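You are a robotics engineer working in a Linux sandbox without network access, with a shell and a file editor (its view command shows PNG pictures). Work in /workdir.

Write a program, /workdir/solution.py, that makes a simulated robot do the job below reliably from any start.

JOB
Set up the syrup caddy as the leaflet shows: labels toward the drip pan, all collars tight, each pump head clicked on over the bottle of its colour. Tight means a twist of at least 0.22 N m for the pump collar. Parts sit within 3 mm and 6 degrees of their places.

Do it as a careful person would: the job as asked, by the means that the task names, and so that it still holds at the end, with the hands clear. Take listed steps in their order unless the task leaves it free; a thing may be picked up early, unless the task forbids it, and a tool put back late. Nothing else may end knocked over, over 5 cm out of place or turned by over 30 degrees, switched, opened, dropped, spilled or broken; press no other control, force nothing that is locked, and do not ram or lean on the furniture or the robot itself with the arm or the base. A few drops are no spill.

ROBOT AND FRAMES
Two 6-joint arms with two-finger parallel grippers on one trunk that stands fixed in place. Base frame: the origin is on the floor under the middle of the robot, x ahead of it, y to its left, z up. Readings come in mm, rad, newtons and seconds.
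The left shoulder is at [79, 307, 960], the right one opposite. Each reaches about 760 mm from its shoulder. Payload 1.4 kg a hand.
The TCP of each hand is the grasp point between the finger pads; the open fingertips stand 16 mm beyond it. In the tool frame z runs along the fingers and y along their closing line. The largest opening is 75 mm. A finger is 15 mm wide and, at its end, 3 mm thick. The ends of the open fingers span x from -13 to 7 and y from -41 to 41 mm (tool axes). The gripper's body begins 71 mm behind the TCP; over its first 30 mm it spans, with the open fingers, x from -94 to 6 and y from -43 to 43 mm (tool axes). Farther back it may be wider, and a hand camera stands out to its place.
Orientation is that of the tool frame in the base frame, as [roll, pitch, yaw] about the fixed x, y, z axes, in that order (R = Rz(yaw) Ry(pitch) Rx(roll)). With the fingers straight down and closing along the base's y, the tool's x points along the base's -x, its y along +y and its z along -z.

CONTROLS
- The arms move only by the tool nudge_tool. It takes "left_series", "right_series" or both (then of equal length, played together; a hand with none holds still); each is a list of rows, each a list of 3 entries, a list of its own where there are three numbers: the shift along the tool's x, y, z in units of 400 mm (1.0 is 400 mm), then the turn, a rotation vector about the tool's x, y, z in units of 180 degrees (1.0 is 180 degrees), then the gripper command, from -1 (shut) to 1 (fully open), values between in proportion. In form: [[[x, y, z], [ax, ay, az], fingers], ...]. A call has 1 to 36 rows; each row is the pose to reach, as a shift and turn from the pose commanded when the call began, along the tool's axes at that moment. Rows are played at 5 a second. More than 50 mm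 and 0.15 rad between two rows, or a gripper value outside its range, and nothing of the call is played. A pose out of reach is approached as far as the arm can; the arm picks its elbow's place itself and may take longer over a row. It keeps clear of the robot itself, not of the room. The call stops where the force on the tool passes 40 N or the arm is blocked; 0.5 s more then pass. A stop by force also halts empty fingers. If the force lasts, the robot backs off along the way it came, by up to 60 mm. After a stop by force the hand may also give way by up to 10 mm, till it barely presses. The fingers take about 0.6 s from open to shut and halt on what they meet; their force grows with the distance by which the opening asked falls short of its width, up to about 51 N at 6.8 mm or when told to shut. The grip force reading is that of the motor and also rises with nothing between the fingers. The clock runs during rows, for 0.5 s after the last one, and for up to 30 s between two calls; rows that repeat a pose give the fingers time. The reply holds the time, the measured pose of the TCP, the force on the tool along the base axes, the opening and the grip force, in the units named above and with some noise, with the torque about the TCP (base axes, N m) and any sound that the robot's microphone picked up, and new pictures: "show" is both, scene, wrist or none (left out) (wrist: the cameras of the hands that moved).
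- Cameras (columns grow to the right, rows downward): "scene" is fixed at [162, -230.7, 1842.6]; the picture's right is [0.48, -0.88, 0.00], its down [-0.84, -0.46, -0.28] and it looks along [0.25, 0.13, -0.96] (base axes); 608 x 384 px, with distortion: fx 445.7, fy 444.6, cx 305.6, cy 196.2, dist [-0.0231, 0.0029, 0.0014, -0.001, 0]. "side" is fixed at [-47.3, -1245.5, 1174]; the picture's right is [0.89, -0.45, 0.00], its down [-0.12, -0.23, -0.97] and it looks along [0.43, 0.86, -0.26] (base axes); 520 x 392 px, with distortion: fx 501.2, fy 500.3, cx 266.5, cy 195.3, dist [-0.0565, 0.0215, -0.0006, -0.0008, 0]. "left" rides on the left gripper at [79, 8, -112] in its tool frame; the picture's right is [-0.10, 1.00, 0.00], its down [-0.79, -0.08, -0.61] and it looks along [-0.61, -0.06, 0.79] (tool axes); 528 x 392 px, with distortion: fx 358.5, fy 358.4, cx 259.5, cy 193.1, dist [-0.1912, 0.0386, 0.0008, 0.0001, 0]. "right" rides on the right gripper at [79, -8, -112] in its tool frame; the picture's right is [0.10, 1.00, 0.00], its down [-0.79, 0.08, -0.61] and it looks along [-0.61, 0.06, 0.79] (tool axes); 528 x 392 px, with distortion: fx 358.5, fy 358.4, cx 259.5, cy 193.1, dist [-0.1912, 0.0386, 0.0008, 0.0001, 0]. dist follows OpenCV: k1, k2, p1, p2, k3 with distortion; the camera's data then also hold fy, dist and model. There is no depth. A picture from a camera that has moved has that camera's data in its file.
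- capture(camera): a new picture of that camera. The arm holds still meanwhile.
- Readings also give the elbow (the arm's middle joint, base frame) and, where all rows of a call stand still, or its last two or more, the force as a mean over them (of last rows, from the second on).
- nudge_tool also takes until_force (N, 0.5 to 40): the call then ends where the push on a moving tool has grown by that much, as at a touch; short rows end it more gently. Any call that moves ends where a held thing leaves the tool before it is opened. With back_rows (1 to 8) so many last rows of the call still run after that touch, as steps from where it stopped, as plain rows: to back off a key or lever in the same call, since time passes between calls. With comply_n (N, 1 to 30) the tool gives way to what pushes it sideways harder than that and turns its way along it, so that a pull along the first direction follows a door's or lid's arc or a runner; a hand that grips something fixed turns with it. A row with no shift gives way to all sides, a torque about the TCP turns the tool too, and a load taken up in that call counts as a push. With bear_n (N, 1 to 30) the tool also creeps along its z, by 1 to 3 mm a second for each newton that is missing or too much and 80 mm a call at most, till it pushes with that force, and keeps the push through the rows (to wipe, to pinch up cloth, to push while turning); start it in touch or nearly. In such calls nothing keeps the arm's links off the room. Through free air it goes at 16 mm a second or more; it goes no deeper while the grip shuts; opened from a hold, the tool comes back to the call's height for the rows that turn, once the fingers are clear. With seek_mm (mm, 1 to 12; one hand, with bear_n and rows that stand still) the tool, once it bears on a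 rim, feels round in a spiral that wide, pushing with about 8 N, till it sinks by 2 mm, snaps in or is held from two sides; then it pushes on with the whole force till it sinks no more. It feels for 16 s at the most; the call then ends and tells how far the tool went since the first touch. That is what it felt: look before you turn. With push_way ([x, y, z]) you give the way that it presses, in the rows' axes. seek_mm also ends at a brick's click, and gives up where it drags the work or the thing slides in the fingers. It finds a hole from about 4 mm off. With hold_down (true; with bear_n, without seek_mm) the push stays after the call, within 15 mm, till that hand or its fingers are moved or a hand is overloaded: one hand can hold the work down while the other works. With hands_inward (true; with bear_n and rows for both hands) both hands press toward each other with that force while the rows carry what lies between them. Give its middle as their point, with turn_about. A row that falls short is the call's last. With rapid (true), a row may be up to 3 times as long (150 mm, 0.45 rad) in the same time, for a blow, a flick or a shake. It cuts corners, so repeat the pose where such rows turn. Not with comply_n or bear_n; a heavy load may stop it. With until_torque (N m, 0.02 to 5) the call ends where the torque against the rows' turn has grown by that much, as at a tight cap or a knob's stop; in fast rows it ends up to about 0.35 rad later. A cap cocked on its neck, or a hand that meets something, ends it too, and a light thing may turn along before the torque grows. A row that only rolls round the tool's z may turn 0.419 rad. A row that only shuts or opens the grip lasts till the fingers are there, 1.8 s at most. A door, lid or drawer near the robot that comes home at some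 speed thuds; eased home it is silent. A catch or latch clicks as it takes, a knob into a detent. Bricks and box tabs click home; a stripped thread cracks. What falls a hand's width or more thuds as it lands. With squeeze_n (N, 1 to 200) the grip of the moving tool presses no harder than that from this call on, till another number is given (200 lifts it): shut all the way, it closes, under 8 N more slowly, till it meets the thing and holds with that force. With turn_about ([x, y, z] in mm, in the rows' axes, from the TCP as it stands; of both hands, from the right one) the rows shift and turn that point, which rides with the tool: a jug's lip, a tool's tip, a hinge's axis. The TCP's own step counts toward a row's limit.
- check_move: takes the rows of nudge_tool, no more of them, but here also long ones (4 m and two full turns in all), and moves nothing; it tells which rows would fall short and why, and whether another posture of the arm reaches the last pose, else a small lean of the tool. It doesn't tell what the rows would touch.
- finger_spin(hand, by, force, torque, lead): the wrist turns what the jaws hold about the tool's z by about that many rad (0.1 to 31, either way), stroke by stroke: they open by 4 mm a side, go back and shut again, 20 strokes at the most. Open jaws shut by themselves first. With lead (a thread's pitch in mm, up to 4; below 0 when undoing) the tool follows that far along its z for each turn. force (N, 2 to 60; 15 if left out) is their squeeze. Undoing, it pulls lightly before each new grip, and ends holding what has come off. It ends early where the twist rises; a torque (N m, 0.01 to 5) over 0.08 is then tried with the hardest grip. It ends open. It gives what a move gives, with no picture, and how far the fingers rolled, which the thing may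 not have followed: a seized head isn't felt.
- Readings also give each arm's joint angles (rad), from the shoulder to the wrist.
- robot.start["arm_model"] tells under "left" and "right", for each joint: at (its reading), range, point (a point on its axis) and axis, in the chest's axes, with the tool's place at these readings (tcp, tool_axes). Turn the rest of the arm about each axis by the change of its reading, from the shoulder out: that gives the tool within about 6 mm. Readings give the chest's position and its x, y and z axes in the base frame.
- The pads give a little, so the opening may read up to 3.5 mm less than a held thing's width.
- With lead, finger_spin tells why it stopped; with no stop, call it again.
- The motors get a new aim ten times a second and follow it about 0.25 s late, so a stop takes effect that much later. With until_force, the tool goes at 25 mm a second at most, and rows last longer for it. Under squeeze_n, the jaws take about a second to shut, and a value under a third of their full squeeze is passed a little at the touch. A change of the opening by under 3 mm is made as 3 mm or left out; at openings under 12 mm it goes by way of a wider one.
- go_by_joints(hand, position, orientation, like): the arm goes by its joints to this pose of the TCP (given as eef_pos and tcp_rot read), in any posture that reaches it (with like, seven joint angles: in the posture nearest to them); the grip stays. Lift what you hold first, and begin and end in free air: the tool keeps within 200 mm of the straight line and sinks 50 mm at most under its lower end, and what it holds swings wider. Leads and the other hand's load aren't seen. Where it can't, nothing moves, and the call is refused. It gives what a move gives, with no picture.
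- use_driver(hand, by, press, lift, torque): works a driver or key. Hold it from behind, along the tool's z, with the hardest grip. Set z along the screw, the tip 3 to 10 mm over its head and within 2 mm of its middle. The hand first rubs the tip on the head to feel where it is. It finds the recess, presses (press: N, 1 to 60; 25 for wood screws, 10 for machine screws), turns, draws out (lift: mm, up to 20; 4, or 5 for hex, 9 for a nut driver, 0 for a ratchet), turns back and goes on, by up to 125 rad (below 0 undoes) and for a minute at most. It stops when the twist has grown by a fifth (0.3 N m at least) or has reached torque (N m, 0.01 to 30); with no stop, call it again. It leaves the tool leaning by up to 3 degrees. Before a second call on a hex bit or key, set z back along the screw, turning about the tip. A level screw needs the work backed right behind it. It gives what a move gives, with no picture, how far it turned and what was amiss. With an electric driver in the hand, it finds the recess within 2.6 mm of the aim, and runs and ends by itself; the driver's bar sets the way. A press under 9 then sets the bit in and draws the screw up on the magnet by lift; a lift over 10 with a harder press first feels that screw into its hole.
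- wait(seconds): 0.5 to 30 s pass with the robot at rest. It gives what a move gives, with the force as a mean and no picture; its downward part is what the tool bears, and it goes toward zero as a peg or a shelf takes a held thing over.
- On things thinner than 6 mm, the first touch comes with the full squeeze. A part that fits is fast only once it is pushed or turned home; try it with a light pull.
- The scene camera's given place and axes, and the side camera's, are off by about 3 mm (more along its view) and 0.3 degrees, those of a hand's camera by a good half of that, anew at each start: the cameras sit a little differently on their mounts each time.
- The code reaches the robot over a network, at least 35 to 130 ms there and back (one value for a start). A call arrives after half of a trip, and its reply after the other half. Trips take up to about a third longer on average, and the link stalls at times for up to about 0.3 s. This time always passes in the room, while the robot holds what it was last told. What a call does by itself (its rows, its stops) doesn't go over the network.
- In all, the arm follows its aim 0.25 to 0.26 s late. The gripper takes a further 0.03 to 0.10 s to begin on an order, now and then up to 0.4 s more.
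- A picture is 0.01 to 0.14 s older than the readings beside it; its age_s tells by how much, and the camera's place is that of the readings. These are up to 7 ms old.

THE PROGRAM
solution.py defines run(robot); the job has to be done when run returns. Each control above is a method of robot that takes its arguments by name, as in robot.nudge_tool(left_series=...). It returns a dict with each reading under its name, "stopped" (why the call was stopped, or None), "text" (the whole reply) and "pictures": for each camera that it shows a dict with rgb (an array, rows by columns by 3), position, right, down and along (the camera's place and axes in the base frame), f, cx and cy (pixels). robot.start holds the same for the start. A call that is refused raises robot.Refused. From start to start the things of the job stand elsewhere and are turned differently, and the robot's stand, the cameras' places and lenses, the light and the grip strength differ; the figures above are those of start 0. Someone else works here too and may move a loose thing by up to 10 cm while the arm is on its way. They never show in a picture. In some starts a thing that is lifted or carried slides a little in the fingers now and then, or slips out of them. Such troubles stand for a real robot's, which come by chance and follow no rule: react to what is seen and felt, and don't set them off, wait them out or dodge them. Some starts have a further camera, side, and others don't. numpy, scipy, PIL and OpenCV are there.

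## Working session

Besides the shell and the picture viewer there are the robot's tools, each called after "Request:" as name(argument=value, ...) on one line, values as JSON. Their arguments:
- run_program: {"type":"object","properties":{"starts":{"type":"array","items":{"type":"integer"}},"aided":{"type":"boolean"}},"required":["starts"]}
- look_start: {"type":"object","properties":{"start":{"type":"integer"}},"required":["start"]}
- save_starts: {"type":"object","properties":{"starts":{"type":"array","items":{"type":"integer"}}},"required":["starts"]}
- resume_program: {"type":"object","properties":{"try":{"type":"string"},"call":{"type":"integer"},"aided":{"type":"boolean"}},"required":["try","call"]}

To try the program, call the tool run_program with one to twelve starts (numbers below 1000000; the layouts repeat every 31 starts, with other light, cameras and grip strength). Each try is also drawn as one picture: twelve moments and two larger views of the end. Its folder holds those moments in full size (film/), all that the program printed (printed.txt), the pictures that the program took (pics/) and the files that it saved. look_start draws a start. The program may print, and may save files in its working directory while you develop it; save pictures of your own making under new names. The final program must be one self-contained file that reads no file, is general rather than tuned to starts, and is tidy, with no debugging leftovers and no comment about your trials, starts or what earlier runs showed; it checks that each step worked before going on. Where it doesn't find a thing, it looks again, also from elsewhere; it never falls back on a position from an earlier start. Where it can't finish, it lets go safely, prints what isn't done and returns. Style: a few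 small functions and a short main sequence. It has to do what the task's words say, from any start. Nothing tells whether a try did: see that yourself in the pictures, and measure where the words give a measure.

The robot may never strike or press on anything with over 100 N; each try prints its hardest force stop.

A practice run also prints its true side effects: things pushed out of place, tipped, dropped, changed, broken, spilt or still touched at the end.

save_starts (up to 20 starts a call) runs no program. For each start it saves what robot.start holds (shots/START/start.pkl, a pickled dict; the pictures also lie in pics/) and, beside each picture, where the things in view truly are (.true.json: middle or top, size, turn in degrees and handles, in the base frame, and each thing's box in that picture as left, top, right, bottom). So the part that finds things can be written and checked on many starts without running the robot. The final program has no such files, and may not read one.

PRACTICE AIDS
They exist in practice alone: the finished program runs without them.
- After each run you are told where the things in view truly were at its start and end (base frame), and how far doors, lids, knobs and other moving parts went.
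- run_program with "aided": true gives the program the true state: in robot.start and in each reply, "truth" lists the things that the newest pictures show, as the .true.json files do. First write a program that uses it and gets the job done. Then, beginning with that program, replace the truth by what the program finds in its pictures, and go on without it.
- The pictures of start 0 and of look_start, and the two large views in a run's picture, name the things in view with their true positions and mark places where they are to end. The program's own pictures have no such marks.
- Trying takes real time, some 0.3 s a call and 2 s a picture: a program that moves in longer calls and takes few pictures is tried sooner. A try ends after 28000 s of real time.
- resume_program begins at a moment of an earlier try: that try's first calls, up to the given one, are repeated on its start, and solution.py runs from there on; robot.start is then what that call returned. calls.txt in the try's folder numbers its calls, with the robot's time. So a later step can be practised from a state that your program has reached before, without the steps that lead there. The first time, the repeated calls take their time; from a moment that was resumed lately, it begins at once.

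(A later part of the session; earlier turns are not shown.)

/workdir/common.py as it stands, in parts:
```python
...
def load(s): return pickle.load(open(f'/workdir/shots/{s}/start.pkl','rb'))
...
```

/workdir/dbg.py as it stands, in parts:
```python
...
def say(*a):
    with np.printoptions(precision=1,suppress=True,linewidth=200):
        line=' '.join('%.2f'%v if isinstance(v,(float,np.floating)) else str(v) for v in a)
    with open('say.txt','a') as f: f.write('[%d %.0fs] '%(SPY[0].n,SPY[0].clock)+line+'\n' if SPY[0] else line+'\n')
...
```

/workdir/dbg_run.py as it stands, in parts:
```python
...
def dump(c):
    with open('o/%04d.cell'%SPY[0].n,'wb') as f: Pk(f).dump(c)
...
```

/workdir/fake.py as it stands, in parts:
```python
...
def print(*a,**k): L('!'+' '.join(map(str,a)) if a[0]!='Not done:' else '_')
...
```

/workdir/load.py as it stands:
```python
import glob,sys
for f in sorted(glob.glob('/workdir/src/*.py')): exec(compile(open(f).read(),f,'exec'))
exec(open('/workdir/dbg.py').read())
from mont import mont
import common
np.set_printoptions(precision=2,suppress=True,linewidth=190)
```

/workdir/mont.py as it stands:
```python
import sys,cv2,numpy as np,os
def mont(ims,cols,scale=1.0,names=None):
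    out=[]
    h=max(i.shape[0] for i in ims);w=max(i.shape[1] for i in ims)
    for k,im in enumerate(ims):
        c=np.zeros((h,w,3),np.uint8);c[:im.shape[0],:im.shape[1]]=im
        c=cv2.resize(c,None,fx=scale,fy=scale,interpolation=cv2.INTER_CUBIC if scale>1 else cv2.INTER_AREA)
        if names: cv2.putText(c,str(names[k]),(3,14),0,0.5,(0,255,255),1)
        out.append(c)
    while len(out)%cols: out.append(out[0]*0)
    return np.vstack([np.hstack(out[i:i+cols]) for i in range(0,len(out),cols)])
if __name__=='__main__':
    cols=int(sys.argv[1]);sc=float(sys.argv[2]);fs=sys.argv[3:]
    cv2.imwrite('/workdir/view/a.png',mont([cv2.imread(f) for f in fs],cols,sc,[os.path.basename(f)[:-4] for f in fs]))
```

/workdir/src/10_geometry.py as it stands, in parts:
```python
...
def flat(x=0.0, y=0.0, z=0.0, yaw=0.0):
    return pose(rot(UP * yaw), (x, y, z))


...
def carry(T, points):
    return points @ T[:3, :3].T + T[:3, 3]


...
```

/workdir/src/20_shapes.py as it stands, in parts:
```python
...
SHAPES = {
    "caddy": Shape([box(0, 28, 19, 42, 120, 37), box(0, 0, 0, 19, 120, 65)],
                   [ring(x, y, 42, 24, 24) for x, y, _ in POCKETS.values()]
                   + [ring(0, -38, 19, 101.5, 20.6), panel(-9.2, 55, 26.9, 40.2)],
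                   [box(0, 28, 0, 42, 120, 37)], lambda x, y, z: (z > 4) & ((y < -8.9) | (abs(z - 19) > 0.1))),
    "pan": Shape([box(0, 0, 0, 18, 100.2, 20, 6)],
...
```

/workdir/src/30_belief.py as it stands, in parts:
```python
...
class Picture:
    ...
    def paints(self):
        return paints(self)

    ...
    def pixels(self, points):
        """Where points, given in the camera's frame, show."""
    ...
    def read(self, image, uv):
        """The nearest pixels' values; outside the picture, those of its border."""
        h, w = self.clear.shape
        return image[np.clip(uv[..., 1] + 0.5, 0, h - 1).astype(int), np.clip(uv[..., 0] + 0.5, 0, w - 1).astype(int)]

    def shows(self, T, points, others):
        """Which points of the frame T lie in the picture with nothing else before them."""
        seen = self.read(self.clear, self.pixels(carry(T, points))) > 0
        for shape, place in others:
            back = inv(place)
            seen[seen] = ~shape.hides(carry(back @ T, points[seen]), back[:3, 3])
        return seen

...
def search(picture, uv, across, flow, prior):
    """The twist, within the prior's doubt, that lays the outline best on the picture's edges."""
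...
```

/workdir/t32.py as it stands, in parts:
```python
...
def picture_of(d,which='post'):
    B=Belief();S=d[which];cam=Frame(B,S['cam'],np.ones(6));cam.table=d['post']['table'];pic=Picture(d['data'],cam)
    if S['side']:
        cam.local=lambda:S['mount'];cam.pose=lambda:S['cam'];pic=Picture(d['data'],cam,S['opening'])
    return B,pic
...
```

```bash
cd /workdir && cat src/40_find.py | head -80; cat t32.py | head -20; python3 - <<'E'
import pickle,collections
p=pickle.load(open('/workdir/pans.pkl','rb'));print(collections.Counter(k for f,k in p))
E
cat t93.py | head -30
```

```text
# ---------------------------------------------------------------- finding parts by colour and silhouette

def band(v, low, high, soft):
    return np.clip(np.minimum(v - low, high - v) / soft + 0.5, 0, 1)


def ratios(picture):
    """For each pixel the logarithms of red over green, of blue over green, and of green."""
    r, g, b = np.log(blur(picture.data["rgb"].astype(np.float32), 0.6) + 8).transpose(2, 0, 1)
    return np.dstack([r - g, b - g, g])


def balance(picture, things):
    """Takes the bare table, where enough of it shows, as the camera's white card."""
    grid = np.array([[x, y, TABLE] for x in range(345, 590, 8) for y in range(-320, 130, 8)], float)
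    back = inv(picture.camera.pose())
    grid = grid[picture.shows(back, grid, around(picture, None, things))]
    if len(grid) > 120:
        v = picture.read(ratios(picture), picture.pixels(carry(back, grid)))
        picture.camera.table = np.median(v[v[:, 2] >= np.median(v[:, 2])], 0)


def paints(picture):
    """For each colour or material, how much each pixel looks like it."""
    red, blue, light = (ratios(picture) - picture.camera.table).astype(np.float32).transpose(2, 0, 1)
    hue, deep = np.arctan2(blue, red) / DEG, np.hypot(red, blue)
    grey = band(deep, -1, 0.26, 0.1) * np.maximum(band(blue - red, 0.075, 9, 0.06), band(light, -9, -0.75, 0.3))
    return {"red": band(hue, -12, 38, 10) * band(deep, 0.17, 9, 0.15),
            "blue": band(hue, 108, 160, 10) * band(deep, 0.25, 9, 0.12),
            "yellow": band(hue, -88, -46, 10) * band(deep, 0.27, 9, 0.25),
            "caddy": band(hue, -45, 20, 10) * band(deep, 0.1, 0.6, 0.08) * band(light, -9, -0.2, 0.2),
            "rack": band(hue, -72, -38, 10) * band(deep, 0.16, 0.55, 0.1),
            "collar": grey * band(light, -9, -0.1, 0.3),
            "pan": grey * band(blur(light, 2), -9, 0.1, 0.2),
            "pump": grey * band(light, -0.6, 9, 0.3),
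            "table": band(deep, -1, 0.1, 0.08) * band(light, -0.85, 9, 0.3)}


YAWS = {"caddy": range(0, 180, 6), "rack": range(0, 180, 6), "pan": range(0, 180, 6), "bottle": range(0, 90, 15),
        "lying bottle": range(0, 180, 8), "lying pump": range(0, 360, 6), "collar": (0,), "upturned collar": (0,)}


def disc(radius):
    return cv2.getStructuringElement(cv2.MORPH_ELLIPSE, (int(radius) * 2 + 1,) * 2)


def silhouette(size, polygons):
    mask = np.zeros(size, np.uint8)
    for points in polygons:
        cv2.fillConvexPoly(mask, cv2.convexHull(np.clip(points * 16, -1e5, 1e5).astype(np.int32)), 1, shift=4)
    return mask


def evidence(picture, group, others):
    """How much each pixel looks like a group of things and like their surroundings, where nothing else shows."""
    hulls = [carry(T, hull) for shape, T in others for hull in shape.hulls]
    polygons = [picture.pixels(hull) for hull in hulls if hull[:, 2].min() > 10]
    free = picture.clear > cv2.dilate(silhouette(picture.clear.shape, polygons), np.ones((3, 3)))
    paint, table = np.max([picture.paints[t.colour or t.kind] for t in group], 0), picture.paints["table"]
    return np.where(free[..., None], np.dstack([paint, (1 - paint + table) / 2]), [0.3, 0.7]).astype(np.float32)


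def match(picture, shown, shape, poses, half, cell):
    """Slides the shape's silhouettes at some poses over the table, by up to half (x, y); gives the best match."""
    eye, middle = picture.camera.pose()[:3, 3], carry(poses[0], shape.middle)
    pad = int((shape.radius + 1.5 * shape.middle[2] + 15) / cell)
    nx, ny = (int(h / cell) + pad for h in half)
    shifts = np.stack(np.meshgrid(np.arange(-nx, nx + 1), np.arange(-ny, ny + 1), [0]), -1)[:, :, 0] * cell
    plan = sample(shown, picture.pixels(carry(inv(picture.camera.pose()), middle + shifts)))
    plan[..., 0] = cv2.morphologyEx(plan[..., 0], cv2.MORPH_CLOSE, disc(8 / cell))
    scores = []
    for T in poses:
        rays = [carry(T, hull) - eye for hull in shape.hulls]
        shadows = [eye + ray * (middle[2] - eye[2]) / np.minimum(ray[:, 2:], -1) - middle for ray in rays]
        polygons = [shadow[:, :2] / cell + pad for shadow in shadows]
        body = silhouette((2 * pad + 1,) * 2, polygons)
        halo = cv2.dilate(body, disc(9 / cell)) - body
        if shape in (SHAPES["bottle"], SHAPES["lying bottle"]):
            body &= 1 - silhouette(body.shape, polygons[1:])
        scores.append(sum(cv2.matchTemplate(plan[..., k].copy(), (m / max(m.sum(), 1)).astype(np.float32), cv2.TM_CCORR)
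"""find() scores on saved pictures: true hit (colour/agreement) and the best false alternative"""
exec(open('/workdir/load.py').read())
def picture_of(d,which='post'):
    B=Belief();S=d[which];cam=Frame(B,S['cam'],np.ones(6));cam.table=d['post']['table'];pic=Picture(d['data'],cam)
    if S['side']:
        cam.local=lambda:S['mount'];cam.pose=lambda:S['cam'];pic=Picture(d['data'],cam,S['opening'])
    return B,pic
def scores(pic,t,others,low,high):
    got=[];f=fit;m=match
    r=find(pic,t,others,(low+high)/2,(high-low)/2);return r
class C: room=Cell.room
def best(pic,t,ts):
    r=[(s,T) for s,T in find(pic,t,around(pic,None,ts),C.low,C.high) if C().room(carry(T,t.shape.footprint),[(u.shape,u.pose()) for u in ts])>-5];return r[0] if r else (0,None)
if __name__=='__main__':
  for s in eval(sys.argv[1]):
    fs=sorted(glob.glob('runs/018_start%d/o/*.pkl'%s))[:5]
    tr=[x for x in pickle.load(open(fs[0],'rb'))['truth'] if kind_of(x)[0] and kind_of(x)[0]!='pump'];TB={}
    if not any(kind_of(x)[0]=='rack' for x in tr):
        ps=np.array([x['centre'] for x in pickle.load(open(fs[0],'rb'))['truth'] if kind_of(x)[0]=='pump']);v=ps[ps[:,0].argmax()]-ps[ps[:,0].argmin()];tr.append(dict(name='rack',centre=ps.mean(0),foot_top_z=[740],yaw=np.degrees(np.arctan2(v[1],v[0]))))
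    for f in fs:
Counter({'caddy': 88, 'table': 16, 'view': 16})
"""collect pictures with both ends of the pan in view -> pans.pkl"""
exec(open('/workdir/t32.py').read().split("class C")[0])
out=[]
for run in sorted(glob.glob('runs/02[1-4]_*')+glob.glob('runs/03[4-8]_*')+glob.glob('runs/04[12]_*')):
    import re
    try: txt=open(run+'/say.txt').read()
    except OSError: continue
    inj=re.search(r'\[(\d+) \d+s\] INJECT',txt);views=[int(v) for v in re.findall(r'\[(\d+) \d+s\] VIEW',txt)]
    for f in sorted(glob.glob(run+'/o/*.pkl'))[:45]:
        n=int(f[-8:-4]);d=pickle.load(open(f,'rb'));S=d['post']
        if inj and n>int(inj[1]) and n not in views: continue
        P={k:(T,h,a) for k,c,T,h,a,*_ in S['things']}
        if not S['side'] or 'pan' not in P or 'caddy' not in P or P['pan'][1] or (P['pan'][2] or 0)<.5: continue
        if any(k=='bottle' and T[2,3]>745 for k,c,T,*_ in S['things']): break
        B,pic=picture_of(d);back=inv(S['cam']);pan=P['pan'][0];others=[(SHAPES[k],back@T) for k,c,T,*_ in S['things'] if k!='pan']
        ends=[pic.shows(back@pan,np.array([[x,y,18.] for y in (-18,0,18)]),others).mean() for x in (-108,108)]
        if min(ends)>.6 or n in views: out.append((f,'view' if n in views else 'caddy' if pan[2,3]>746 else 'table'))
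pickle.dump(out,open('pans.pkl','wb'));import collections;print(collections.Counter(k for _,k in out))
```

```bash
cd /workdir && cat > t96.py <<'E'
"""paired end contrast on all hand pictures with the pan measured"""
exec(open('/workdir/t32.py').read().split("class C")[0])
import re
IN=np.array([[s*x,y,18.] for s in (-1,1) for x in (97,94,91) for y in range(-14,15,4)])
OUT=np.array([[s*x,y,18.] for s in (-1,1) for x in (104,107,110) for y in range(-14,15,4)])
def ends(pic,T,others):
    seen=pic.shows(T,IN,others)&pic.shows(T,OUT,others)
    a,b=(pic.read(pic.paints['pan'],pic.pixels(carry(T,p))) for p in (IN,OUT))
    return (seen*(a-b)).mean(),seen.mean()
out=[]
runs=sorted(glob.glob('runs/02[1-4]_*')+glob.glob('runs/03[4-8]_*')+glob.glob('runs/04[12]_*'))
for run in runs[int(sys.argv[1])::2]:
    try: txt=open(run+'/say.txt').read()
    except OSError: continue
    inj=re.search(r'\[(\d+) \d+s\] INJECT',txt);views=[int(v) for v in re.findall(r'\[(\d+) \d+s\] VIEW',txt)]
    for f in sorted(glob.glob(run+'/o/*.pkl'))[:45]:
        n=int(f[-8:-4]);d=pickle.load(open(f,'rb'));S=d['post']
        P={k:(T,h,a) for k,c,T,h,a,*_ in S['things']}
        if not S['side'] or 'pan' not in P or 'caddy' not in P or (P['pan'][2] or 0)<.38: continue
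        if any(k=='bottle' and T[2,3]>745 for k,c,T,*_ in S['things']): break
        B,pic=picture_of(d);back=inv(S['cam']);pan=P['pan'][0];others=[(SHAPES[k],back@T) for k,c,T,*_ in S['things'] if k!='pan']
        r=np.array([ends(pic,back@pan@flat(11*k),others) for k in range(-6,7)])
        kind='inj' if inj and n>int(inj[1]) else 'held' if P['pan'][1] else 'caddy' if pan[2,3]>746 else 'table'
        out.append((f,kind,n in views,r))
pickle.dump(out,open('pair%s.pkl'%sys.argv[1],'wb'))
E
(python3 t96.py 0 & python3 t96.py 1 & wait) 2>&1 | tail -5
python3 - <<'E'
import pickle,numpy as np
o=pickle.load(open('/workdir/pair0.pkl','rb'))+pickle.load(open('/workdir/pair1.pkl','rb'))
for kind in ('table','caddy','held'):
    rs=[(f,r) for f,k,v,r in o if k==kind]
    m=np.array([np.delete(r[2:11,0],4).max()-r[6,0] for f,r in rs]);idx=np.argsort(-m)[:6]
    print(kind,len(rs),'false lead',[(rs[i][0][5:],round(m[i],2)) for i in idx])
    det=np.array([r[6,0]-np.delete(r[2:11,0],4).max() for f,r in rs]);print('  lead of the true one: >0.2:',(det>.2).mean().round(2),'>0.3',(det>.3).mean().round(2),'median',np.median(det).round(2))
for f,k,v,r in o:
    if v: print(f[5:],k,(r[2:11,0]*100).round().astype(int),r[6,1].round(2))
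E
```

```text
table 282 false lead [('036_start44/o/0015.pkl', np.float64(0.5)), ('036_start44/o/0017.pkl', np.float64(0.49)), ('041_start60/o/0070.pkl', np.float64(0.25)), ('038_start243/o/0017.pkl', np.float64(0.25)), ('041_start60/o/0068.pkl', np.float64(0.24)), ('023_start127/o/0018.pkl', np.float64(0.23))]
  lead of the true one: >0.2: 0.85 >0.3 0.8 median 0.43
caddy 326 false lead [('024_start132/o/0087.pkl', np.float64(0.34)), ('023_start129/o/0129.pkl', np.float64(0.31)), ('021_start78/o/0062.pkl', np.float64(0.31)), ('022_start117/o/0093.pkl', np.float64(0.27)), ('023_start129/o/0046.pkl', np.float64(0.22)), ('023_start128/o/0060.pkl', np.float64(0.22))]
  lead of the true one: >0.2: 0.63 >0.3 0.51 median 0.31
held 65 false lead [('021_start63/o/0040.pkl', np.float64(0.28)), ('021_start83/o/0022.pkl', np.float64(0.09)), ('038_start238/o/0095.pkl', np.float64(0.05)), ('022_start93/o/0025.pkl', np.float64(0.03)), ('024_start132/o/0023.pkl', np.float64(0.0)), ('042_start45/o/0023.pkl', np.float64(-0.12))]
  lead of the true one: >0.2: 0.82 >0.3 0.6 median 0.36
041_start52/o/0078.pkl inj [  1  76 -16  16  12   1   0  -3   0] 1.0
041_start52/o/0106.pkl inj [ 0  0  3 -9 98  4  4  1  4] 1.0
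041_start60/o/0113.pkl inj [  5   3   4   2 -11   0 100   2   6] 1.0
041_start60/o/0138.pkl inj [  0   2  -5  -9 100  -1   8   8   5] 1.0
042_start46/o/0184.pkl inj [  0   9  14 -29  92  10   7   8   9] 1.0
042_start50/o/0061.pkl inj [ 0 74 -7 -3 19  9  9  7  9] 1.0
042_start50/o/0088.pkl inj [  8  -3 -21  -9  99  10  16  13  12] 1.0
041_start45/o/0091.pkl inj [ 4 -4  0 66  4  9  6  0  0] 1.0
041_start47/o/0059.pkl inj [ 6  1  8  1 11 63 11 -3  3] 1.0
041_start57/o/0099.pkl inj [  0   0   1  -5   0  -1 100  -2   1] 1.0
041_start57/o/0128.pkl inj [ 0  1  3 21 77  6  3  0  0] 1.0
042_start45/o/0110.pkl inj [  3   9  12 -41  97   7   4   3   1] 1.0
042_start47/o/0115.pkl inj [ 10   8   6  14  90 -19  20   4  -3] 1.0
042_start54/o/0093.pkl inj [-1  8 71 -4 16  4  0  3  2] 1.0
042_start54/o/0122.pkl inj [-3  1 69 13 10  5  4  4  3] 0.98
042_start54/o/0149.pkl inj [ 4  1 -5 -9 95  3  8  9  5] 0.98
```

```bash
cd /workdir && python3 - <<'E'
import pickle,numpy as np
o=pickle.load(open('/workdir/pair0.pkl','rb'))+pickle.load(open('/workdir/pair1.pkl','rb'))
for f,k,v,r in o:
    if any(s in f for s in ('036_start44/o/001','041_start60/o/0070','038_start243/o/0017','024_start132/o/0087','023_start129/o/0129','021_start78/o/0062')): print(f[5:],k,(r[:,0]*100).round().astype(int),r[6,1].round(2))
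E
python3 mont.py 3 0.5 runs/036_start44/o/0015.jpg runs/036_start44/o/0017.jpg runs/038_start243/o/0017.jpg runs/024_start132/o/0087.jpg runs/023_start129/o/0129.jpg runs/021_start78/o/0062.jpg
```

```text
036_start44/o/0015.pkl table [ 1  1  3 -2  5 50  0  0  0  0  0  0  0] 0.5
036_start44/o/0017.pkl table [ 3 -1  5 -1 11 49  0  0  0  0  1  1  0] 0.5
041_start60/o/0070.pkl table [ 0  0  0  0  0  0  6  1  0  0 32 20  0] 0.5
021_start78/o/0062.pkl caddy [  0   0   4 -14  -2  37   6   1   0   0   0   0   0] 0.5
023_start129/o/0129.pkl caddy [  0   0   0   0   1   7  11  42   7  -1 -38  -6  -4] 0.62
024_start132/o/0087.pkl caddy [-2  4 -1 -2  0  0 11 45 15 20 19  8  1] 0.98
038_start243/o/0017.pkl table [  5  12  -8 -15   2   9  14  39   0   0   0   0   0] 0.5
```

View /workdir/view/a.png

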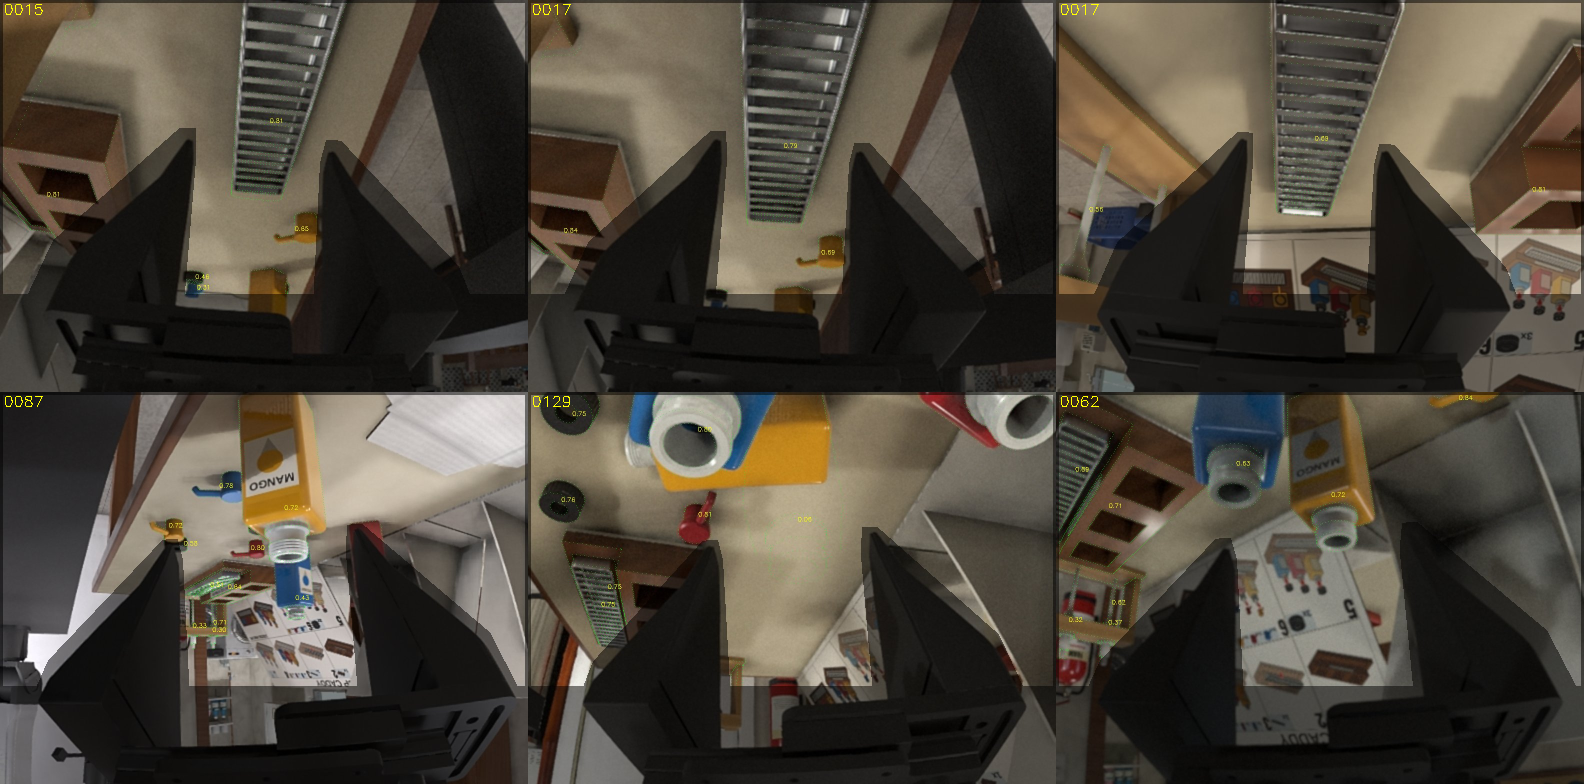

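```bash
cd /workdir && python3 - <<'E'
import pickle,numpy as np
o=pickle.load(open('/workdir/pair0.pkl','rb'))+pickle.load(open('/workdir/pair1.pkl','rb'))
for kind in ('table','caddy'):
  rows=[]
  for f,k,v,r in o:
    if k!=kind: continue
    S=pickle.load(open(f,'rb'))['post'];pan=[T for kk,c,T,*_ in S['things'] if kk=='pan'][0];d=S['cam'][:3,3]-pan[:3,3];n=np.linalg.norm(d)
    if 230<n<430 and d[2]/n>.7: rows.append((round(r[6,0]-np.delete(r[2:11,0],4).max(),2),round(r[6,1],2),int(n),round(d[2]/n,2),f[5:]))
  rows.sort();print(kind,len(rows));[print('  ',*r) for r in rows[:10]];print('  median',np.median([r[0] for r in rows]))
E
```

```text
table 80
   -0.01 0.5 343 0.86 021_start91/o/0010.pkl
   0.05 0.06 307 0.8 041_start52/o/0005.pkl
   0.12 0.83 340 0.72 021_start91/o/0012.pkl
   0.13 0.15 333 0.73 038_start243/o/0012.pkl
   0.14 0.15 334 0.73 041_start57/o/0012.pkl
   0.17 0.17 308 0.79 038_start238/o/0005.pkl
   0.17 0.19 332 0.73 021_start88/o/0012.pkl
   0.18 0.9 338 0.72 041_start60/o/0012.pkl
   0.19 0.19 298 0.8 021_start83/o/0005.pkl
   0.3 0.44 297 0.82 023_start129/o/0012.pkl
  median 0.44
caddy 92
   0.02 0.46 312 0.8 036_start41/o/0064.pkl
   0.08 0.56 356 0.71 023_start131/o/0159.pkl
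   0.11 0.96 298 0.77 022_start106/o/0041.pkl
   0.12 0.58 355 0.71 023_start131/o/0128.pkl
   0.12 0.98 302 0.77 022_start123/o/0041.pkl
   0.14 0.5 303 0.83 023_start131/o/0132.pkl
   0.17 0.67 311 0.8 024_start131/o/0109.pkl
   0.22 1.0 311 0.8 022_start123/o/0057.pkl
   0.23 0.98 300 0.76 036_start44/o/0041.pkl
   0.25 0.35 317 0.79 024_start134/o/0065.pkl
  median 0.78
```

```bash
cd /workdir && grep -n "DIP" src/*.py | head -3; cat src/50_arm.py; grep -n -B12 -A3 "40" runs/042_start45/say.txt | grep -n -i -B10 -A3 "XX" | head -60
```

```text
src/60_plan.py:18:DIP = 8 * DEG
src/75_moves.py:46:        dipped = goal @ pose(rot([DIP, 0, 0])) @ inv(goal)
src/80_steps.py:240:        def edge_at(x, y, z, roll=DIP):
# ---------------------------------------------------------------- an arm

TIP = np.array([1.0, 0.0, 16.0])
STIFFNESS = np.array([80, 80, 80, 10, 10, 10]) * 1000.0
FRICTION = np.array([4.5, 13, 9.5, 7, 7.5, 6]) / 1000
BACKLASH = np.array([3.6, 0.8, 0.3, 0.2, 1.3, 1.2]) / 1000
WOBBLE = np.array([1.5, 1.2, 1.2, 2, 2, 2]) / 1000
WEIGHT = {"bottle": 2.2, "pan": 0.8}


class Failed(Exception):
    """A step did not work."""


class Stopped(Failed):
    """The robot stopped a move before its end."""


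class Arm:
    """Moves one arm by true poses: the readings are corrected by the estimated errors of its joints."""

    lost = False

    def __init__(self, robot, side, belief):
        self.robot, self.side, self.s, self.belief = robot, side, SIDES[side], belief
        self.foot = Frame(belief, flat(60, 300 * self.s, 920), spread(3, 3, 0.007, 0.004))
        self.zero = belief.slot([0.012, 0.012, 0.012, 0.05, 0.04, 0.05])
        self.wobble = belief.slot(WOBBLE)
        self.q, self.play, self.bias, self.friction = None, np.zeros(6), np.zeros(6), FRICTION
        self.grip, self.held, self.heard = 1.0, None, ""
        self.note(robot.start)
        self.command = self.reading
        mount = inv(self.reading) @ camera_pose(robot.start["pictures"][side])
        self.camera = Frame(belief, mount, spread(1.5, 3, 0.0025, 0.0025), self)

    def note(self, reply):
        self.opening, self.moment = reply[f"{self.side}_width"], reply[f"{self.side}_moment"]
        self.heard += "".join(line for line in reply.get("text", "").splitlines() if line.startswith("heard"))
        turn = Rotation.from_euler("xyz", reply[f"{self.side}_tcp_rot"]).as_matrix()
        self.reading, self.joints = pose(turn, reply[f"{self.side}_eef_pos"]), reply[f"{self.side}_joint angles"]
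        q = inverse(self.s, self.reading)
        if self.q is not None:
            self.play = np.clip(self.play - (q - self.q), -BACKLASH, BACKLASH)
            moved = np.abs(q - self.q).max()
            self.belief.fade(self.wobble, WOBBLE, np.exp(-moved / 0.3 - 0.15 * min(moved / 0.005, 1)))
        self.q = q

    def error(self, q):
        """What the joints' true angles have over their readings."""
        sag = [0, 0.003 * (0.6 + np.sin(q[1])), 0.005, 0, 0, 0]
        return self.belief.x[self.zero] + self.belief.x[self.wobble] + sag

    def mounting(self):
        return self.foot.pose() @ inv(self.foot.guess)

    def pose(self):
        return self.mounting() @ forward(self.s, self.q + self.play + self.error(self.q))[0]

    def jacobian(self):
        J, screws = self.foot.jacobian(), forward(self.s, self.q + self.error(self.q))[1]
        J[:, self.zero] = J[:, self.wobble] = screws
        return J

    def angles(self, T):
        """The readings that the joints have at a true pose."""
        q = inverse(self.s, inv(self.mounting()) @ T)
        return q - self.error(q)

    def slack(self, T):
        """How far the joints stay from their limits at a true pose."""
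        q = self.angles(T)
        return min((q - LOW).min(), (HIGH - q).min())

    def picture(self):
        data = self.robot.capture(camera=self.side)["pictures"][self.side]
        return Picture(data, self.camera, self.opening)

    def send(self, poses, **options):
        """Plays commanded poses, as the robot reckons them."""
        path = [self.command]
        for T in poses:
            path += between(path[-1], T, 48, 0.145)
        for k in range(1, len(path), 36):
            steps = [untwist(inv(self.command) @ T) for T in path[k:k + 36]]
            rows = [[list(d[:3] / 400), list(d[3:] / np.pi), float(self.grip)] for d in steps]
            reply = self.robot.nudge_tool(**{f"{self.side}_series": rows}, **options)
            self.note(reply)
            self.command = path[k:k + 36][-1]
            if reply["stopped"] or "out of reach" in reply["text"]:
                self.resume()
                raise Stopped(reply["stopped"] or "the pose is out of reach")

    def resume(self):
        """Commands the pose that the arm has reached."""
        self.command = forward(self.s, self.q + self.bias)[0]
        angles = Rotation.from_matrix(self.command[:3, :3]).as_euler("xyz")
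        try:
            self.note(self.robot.go_by_joints(hand=self.side, position=list(self.command[:3, 3]),
                                              orientation=list(angles), like=list(self.joints)))
        except self.robot.Refused:
            self.command = self.reading

    def spring(self, q, force):
        """The joint offsets that make the finger tips bear their load and press with a force (N, base axes)."""
        T, screws = forward(self.s, q + self.error(q))
        force = force + UP * (WEIGHT.get(self.held.kind, 0) if self.held else 0)
        return screws.T @ np.r_[force, np.cross(carry(T, TIP), force)] / STIFFNESS

    def follow(self, path, forces=(0, 0, 0), **options):
        """Goes along true poses, each joint led by its friction; gives the joints' shortfall and last ways."""
        rows, way, last = [], np.zeros(6), self.q + self.play
        for T, force in zip(path, np.broadcast_to(forces, (len(path), 3))):
            q = self.angles(T)
            way, last = np.clip(way + (q - last) / 0.0008, -1, 1), q
            motor = q + BACKLASH * way - self.play * (1 - np.abs(way))
            rows.append(forward(self.s, motor + self.bias + self.friction * way + self.spring(q, force))[0])
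        self.send(rows + rows[-1:], **options)
        return motor - self.q, way

    def line(self, stops, step):
        """Poses from here through the stops, slowing down toward the end."""
        path = [self.pose()]
        for T in stops:
            path += between(path[-1], T, step, min(step / 200, 0.13))
        rest = untwist(inv(path[-1]) @ path[-2])
        if norm(rest[:3]) + 200 * norm(rest[3:]) > 6:
            path[-1:-1] = [path[-1] @ twist(rest * share) for share in (0.4, 0.1)]
        return path[1:]

    def glide(self, stops, step=30.0):
        """Goes through free air, and learns from it how the joints trail their commands."""
        start = self.q
        short, way = self.follow(self.line(stops, step))
        if np.abs(short).max() > 0.1:
            self.resume()
            raise Stopped("the arm fell short")
        gain = 0.4 + 0.5 * min(np.abs(self.q - start).max() / 0.3, 1)
        self.bias = np.clip(self.bias + gain * short * np.abs(way), -0.04, 0.04)
        self.friction = np.clip(self.friction + (0.9 - gain) / 4 * short * way, 0.5 * FRICTION, 1.8 * FRICTION)

    def miss(self, T, point=TIP):
        return carry(T, point) - carry(self.pose(), point)

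    def settle(self, T, point=TIP, within=1.0, tries=3):
        """Brings a point of the tool's frame to where it is at the pose T."""
        for _ in range(tries):
            if norm(self.miss(T, point) * [1, 1, 0.5]) < within:
                break
            self.glide([T], 8)

    def press(self, T, force, rows=4):
        """Builds up a force at the finger tips while they stay at a pose."""
        self.follow([T] * rows, np.outer(np.linspace(0.4, 1, rows), force))

    def bear(self, T, force):
        """Raises the push at a pose to a force; leading the joints by most of it keeps it straight down."""
        ramp = np.minimum(force + np.arange(-7, 5), force)
        self.follow([T] * len(ramp), np.outer(ramp, -0.6 * UP), bear_n=force, push_way=list(-self.command[2, :3]))

    def relax(self):
        """Takes the push off what the hand touches."""
        self.follow([self.pose()])

    def fingers(self, opening, **options):
        self.grip = min(opening / 37.5 - 1, 1)
        self.send([self.command] * 2, **options)


37-60-[54 102s]   look pan q=0.79 | caddy 0.67
38-61-[57 106s]   reached miss [1.1 0.8 0.2]
39-62-[59 110s] INJECT 22
40-63-[59 110s]   picked w 39.50
41-64-[62 114s]   look pan q=0.72 | caddy 0.75 rel [ 0.5 -0.7 15.2 -7.7 -0.1 -0.2]
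42-65-[67 120s]   lined [ 0.9 -2.9 14.3 -8.  -0.2  0.1]
43-66-[68 122s]    f [-0.  0. -2.] [ 0.1 -0.4  6.5 -7.5  0.   0.1] tip[ 506.3 -154.8  770.5] lag[ -2.3  -4.8 -13.2] F[0.4, 0.8, 5.4] M[0.0, 0.14, 0.08] w39.5
44-67-[69 124s]    f [ 0.4 -2.  -2. ] [-3.  -1.6  6.2 -7.6  0.1 -0.3] tip[ 507.9 -157.7  770.2] lag[ -2.2 -15.7 -13.2] F[0.1, 2.5, 5.7] M[-0.01, 0.11, 0.07] w39.5
45-68-[70 125s]    f [-0.4  2.  -2. ] [10.6 -1.4  6.5 -7.9 -0.5  0.8] tip[ 505.7 -144.3  770.3] lag[ -5.9   5.5 -12.3] F[-1.4, -0.2, 3.8] M[-0.07, 0.06, 0.06] w39.5
46-69:[71 127s] !! nudge_tool ('stopped in row 7 (right hand): the force on the tool passed its limit at 40 N (the readings are from after the stop); the commanded pose is now the measured one', [])
47:70:[72 128s] XX stopped in row 7 (right hand): the force on the tool passed its limit at 40 N (the readings are from after the stop); the commanded pose is now the measured one
48-71-[76 135s]   look pan q=0.66 | caddy 0.61
49-72-[78 138s]    f [-0.  -0.  -1.5]  tip[ 380.7 -194.6  752.1] lag[-2.2 -0.1 -7.7] F[-2.9, 0.7, 5.1] M[-0.05, -0.16, 0.06] w39.5
50-73-[82 142s]   look pan q=0.79 | caddy 0.69
```

```bash
cd /workdir && cat > t97.py <<'E'
import re,glob,numpy as np
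rows=[]
for run in sorted(glob.glob('runs/02[1-4]_*')+glob.glob('runs/03[4-8]_*')+glob.glob('runs/04[12]_*')):
    try: L=open(run+'/say.txt').read().splitlines()
    except OSError: continue
    on=False
    for i,l in enumerate(L):
        if '==' in l: on='drip pan' in l
        if on and 'lined' in l:
            hs=[]
            for m in L[i+1:i+7]:
                g=re.search(r' f \[[^\]]*\] \[([^\]]*)\]',m)
                if not g: 
                    if '!!' in m: hs.append('STOP')
                    break
                hs.append(np.array(g[1].split(),float)[2])
            inj=any('INJECT' in m for m in L[:i]);print(run[5:],'inj' if inj else '   ',hs)
E
python3 t97.py | sed 's/np.float64//g' | awk '{print}' | cut -c1-110
```

```text
024_start129     [(2.4), (2.9), (2.7), (2.7), (-0.5)]
024_start130     [(4.5), (4.9), (2.8), (2.8), (-1.7)]
024_start131     [(2.0), (2.0), (2.3), (2.1), (-1.2)]
024_start132     [(1.9), (2.5), (3.2), (2.3), (-1.1)]
024_start133     [(3.2), (3.3), (3.1), (3.0), (0.2)]
024_start134     [(5.4), (4.8), (2.6), (2.0), (-0.8)]
034_start234     [(2.5), (2.7), (2.5), (2.8), (-0.9)]
035_start226     [(4.9), (4.8), (3.1), (1.8), (-1.4)]
035_start234     [(4.2), (3.8), (2.4), (2.3), (-2.1)]
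036_start40     [(2.6), (2.0), (2.5), (2.6), (-0.6)]
036_start41     [(2.3), (2.2), (2.0), (2.1), (-0.8)]
036_start42     [(4.5), (4.8), (4.3), (3.1), (-1.3)]
036_start44     [(5.9), (6.6), (3.7), (3.3), (-0.4)]
038_start238     [(16.6), (7.7), (2.9), (2.4), (-1.0)]
038_start240     [(3.2), (2.7), (3.1), (2.9), (0.5)]
038_start243     [(6.2), (5.3), (4.0), (3.5), (-1.3)]
038_start244     [(4.0), (3.9), (2.3), (2.0), (-2.2)]
041_start45 inj [(6.6), (6.3), (6.1), (5.4), (6.0)]
041_start45 inj [(7.3), (7.0), (7.1), (2.3), (-2.5)]
041_start46 inj [(6.1), (5.9), (6.0), (5.6), (4.7)]
041_start46 inj [(7.9), (8.0), (8.0), (6.0), (6.5)]
041_start46 inj [(6.4), (6.4), (6.3), (6.0), (5.8)]
041_start46 inj [(5.3), (4.9), (5.3), (4.0), (3.7)]
041_start46 inj [(5.1), (4.8), (5.3), (5.4), (2.9)]
041_start46 inj [(6.7), (6.3), (6.3), (4.4), (3.2)]
041_start46 inj [(6.4), (6.2), (6.5), (4.9), (2.3)]
041_start46 inj [(6.3), (6.2), (5.5), (4.4), (1.9)]
041_start46 inj [(5.4), (5.3), (5.2), (4.4), (5.0)]
041_start46 inj [(6.7), (6.1), (6.0), (4.1), (3.4)]
041_start46 inj [(18.3), (17.6), (17.6), (16.8), (20.3)]
041_start46 inj [(18.1), (18.0), (17.6), (16.7), (20.3)]
041_start47 inj [(5.6), (5.2), (5.5), (5.7), (5.8)]
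041_start47 inj [(4.8), (4.7), (5.5), (4.9), (2.6)]
041_start52 inj [(5.4), (5.2), (4.9), (3.5), (1.0)]
041_start52 inj [(3.4), (2.9), (4.1), (1.7), (-0.4)]
041_start57 inj [(5.9), (4.8), (4.9), (4.3), (4.6)]
041_start57 inj [(5.8), (6.3), (7.4), (5.4), (5.1)]
041_start57 inj [(3.2), (3.1), (4.7), (-0.1), (-1.8)]
041_start57 inj [(2.1), (2.3), (3.3), (2.8), (-0.6)]
041_start60 inj [(5.8), (5.4), (6.9), (5.6), (4.2)]
041_start60 inj [(4.4), (4.4), (4.6), (3.6), (2.6)]
041_start60 inj [(3.2), (3.7), (3.3), (1.6), (-1.0)]
042_start45 inj [(6.5), (6.2), (6.5), 'STOP']
042_start45 inj [(2.6), (2.4), (2.4), (1.8), (0.5)]
042_start46 inj [(6.3), (6.4), (6.2), (5.6), (4.7)]
042_start46 inj [(7.7), (7.5), (7.5), (5.7), (6.5)]
042_start46 inj [(6.5), (6.0), (6.1), (2.9), (3.5)]
042_start46 inj [(8.7), (5.5), (5.0), (5.4), (3.0)]
042_start46 inj [(7.9), (7.5), (8.1), 'STOP']
042_start46 inj [(2.1), (1.8), (2.3), (1.9), (-0.8)]
042_start47 inj [(5.1), (5.4), (5.5), (5.3), (2.5)]
042_start47 inj [(6.7), (6.7), (7.4), (5.8), (2.8)]
042_start47 inj [(6.0), (5.9), (6.2), (4.6), (3.0)]
042_start47 inj [(7.9), (4.7), (3.0), (2.8), (-1.5)]
042_start50 inj [(8.0), (7.7), (6.1), (5.8), (3.2)]
042_start50 inj [(4.1), (4.2), (5.1), (5.7), (-0.7)]
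042_start50 inj [(5.0), (4.4), (2.3), (2.0), (-1.6)]
042_start54 inj [(5.1), (5.0), (5.3), (4.2), (4.8)]
042_start54 inj [(6.2), (5.7), (5.1), (-1.8), (-1.2)]
042_start54 inj [(4.8), (4.1), (4.8), (3.9), (1.6)]
042_start54 inj [(7.9), (3.6), (4.1), (3.0), (0.2)]
042_start54 inj [(2.0), (2.2), (2.0), (2.1), (-1.2)]
```

```bash
cd /workdir && sed -n 80,156p src/40_find.py && cat ed.py && grep -n "view_pan\|spot\|overview" fake.py
```

```text
        scores.append(sum(cv2.matchTemplate(plan[..., k].copy(), (m / max(m.sum(), 1)).astype(np.float32), cv2.TM_CCORR)
                          for k, m in enumerate((body, halo))) - 1)
    k, i, j = np.unravel_index(np.argmax(scores), np.shape(scores))
    return scores[k][i, j], shifted(poses[k], shifts[pad + i, pad + j])


def shows_neck(picture, T):
    """How much the neck's place of a bottle that lies at the pose T looks like white plastic."""
    neck = np.array([[x, y, 22.6] for x in (50, 54, 58) for y in (-7, 0, 7)])
    return picture.read(picture.paints["pump"], picture.pixels(carry(inv(picture.camera.pose()) @ T, neck))).mean()


def find(picture, form, group, others, low, high):
    """Likely places (score up to 2, form, pose) of a thing and its load on the table between two corners."""
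    shown, shape, back = evidence(picture, group, others), SHAPES[form], inv(picture.camera.pose())

    def turned(place):
        return [flat(*place, TABLE, yaw * DEG) for yaw in YAWS.get(form, range(0, 360, 15))]

    tile = min(20 * (picture.camera.pose()[2, 3] - TABLE) / shape.middle[2], 200)
    xs, ys = (np.linspace(a, b, int((b - a) / tile) * 2 + 3) for a, b in zip(low, high))
    half, rough, found = (xs[1] - xs[0], ys[1] - ys[0]), [], []
    for x in xs[1::2]:
        for y in ys[1::2]:
            corners = np.array([[x + i * half[0], y + j * half[1], TABLE] for i in (-1, 0, 1) for j in (-1, 0, 1)])
            if picture.shows(back, corners + UP * shape.middle[2], ()).any():
                rough.append(match(picture, shown, shape, turned((x, y)), half, 4))
    for score, T in sorted(rough, key=lambda v: -v[0])[:4]:
        score, T = match(picture, shown, shape, turned(T[:2, 3]), (15, 15), 3 if shape.radius > 100 else 1.5)
        for T in (T, T @ quarter(2))[:1 + (form in ("caddy", "lying bottle", "collar on edge"))]:
            fitted = fit(picture, shape, back @ T, np.diag(spread(2.5, 0.2, 0.002, 0.07) ** 2), others)
            if fitted and score > 0.25:
                T = T @ twist(fitted.twist)
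                no_neck = (1 - shows_neck(picture, T)) / 3 if form == "lying bottle" else 0
                found.append((score + fitted.agreement - no_neck, form, flat(*T[:2, 3], TABLE, yaw_of(T))))
    return found


def front_edge(picture):
    """Where the table begins."""
    grid = np.array([[[x, y, TABLE] for y in range(-250, 251, 10)] for x in range(390, 150, -2)], float)
    bare = picture.read(picture.paints["table"], picture.pixels(carry(inv(picture.camera.pose()), grid))).mean(1)
    return grid[np.argmax(bare < bare.min() + 0.25), 0, 0] - 8


# ---------------------------------------------------------------- the bottles' labels

LABEL, BESIDE_LABEL = (np.array([[x, -22.8, z] for x in range(-12, 13, 6) for z in heights], float)
                       for heights in ((50, 54, 78, 82), (36, 40, 94, 98)))
BLANK = -0.2


def facing(T):
    """How squarely a camera sees the front of a bottle that has the pose T in its frame."""
    return unit(carry(T, LABEL.mean(0))) @ T[:3, 1]


def read_faces(picture, bottle, things):
    """Adds up, for each face of a bottle, the evidence that it bears the label; starts afresh if all seem blank."""
    others = around(picture, bottle, things)
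    for k in range(4):
        T = inv(picture.camera.pose()) @ bottle.pose() @ quarter(k)
        if facing(T) > 0.25:
            on, beside = (picture.read(picture.paints[bottle.colour], picture.pixels(carry(T, points)))
                          [picture.shows(T, points, others)] for points in (LABEL, BESIDE_LABEL))
            if len(on) > 8 and len(beside) > 3:
                label, blank = (beside.mean() - on.mean() - 0.3) / 0.7, (on.mean() - 0.8) / 0.2
                bottle.faces[k] += facing(T) * (max(label, 0) - max(blank, 0))
    if bottle.faces.max() <= BLANK:
        bottle.faces = np.zeros(4)


def label_candidates(bottle):
    """The faces that may bear the label."""
    return [k for k in range(4) if bottle.faces[k] > max(bottle.faces.max() - 0.4, BLANK)]


def sub(p,a,b):
    p='/workdir/'+p;s=open(p).read();assert s.count(a)==1,(p,a,s.count(a));open(p,'w').write(s.replace(a,b))
33:Cell.spot=lambda *a:None
34:Cell.overview=Cell.retire
35:def view_pan(c): look_at(c,c.pan.pose()[:3,3],300)
```

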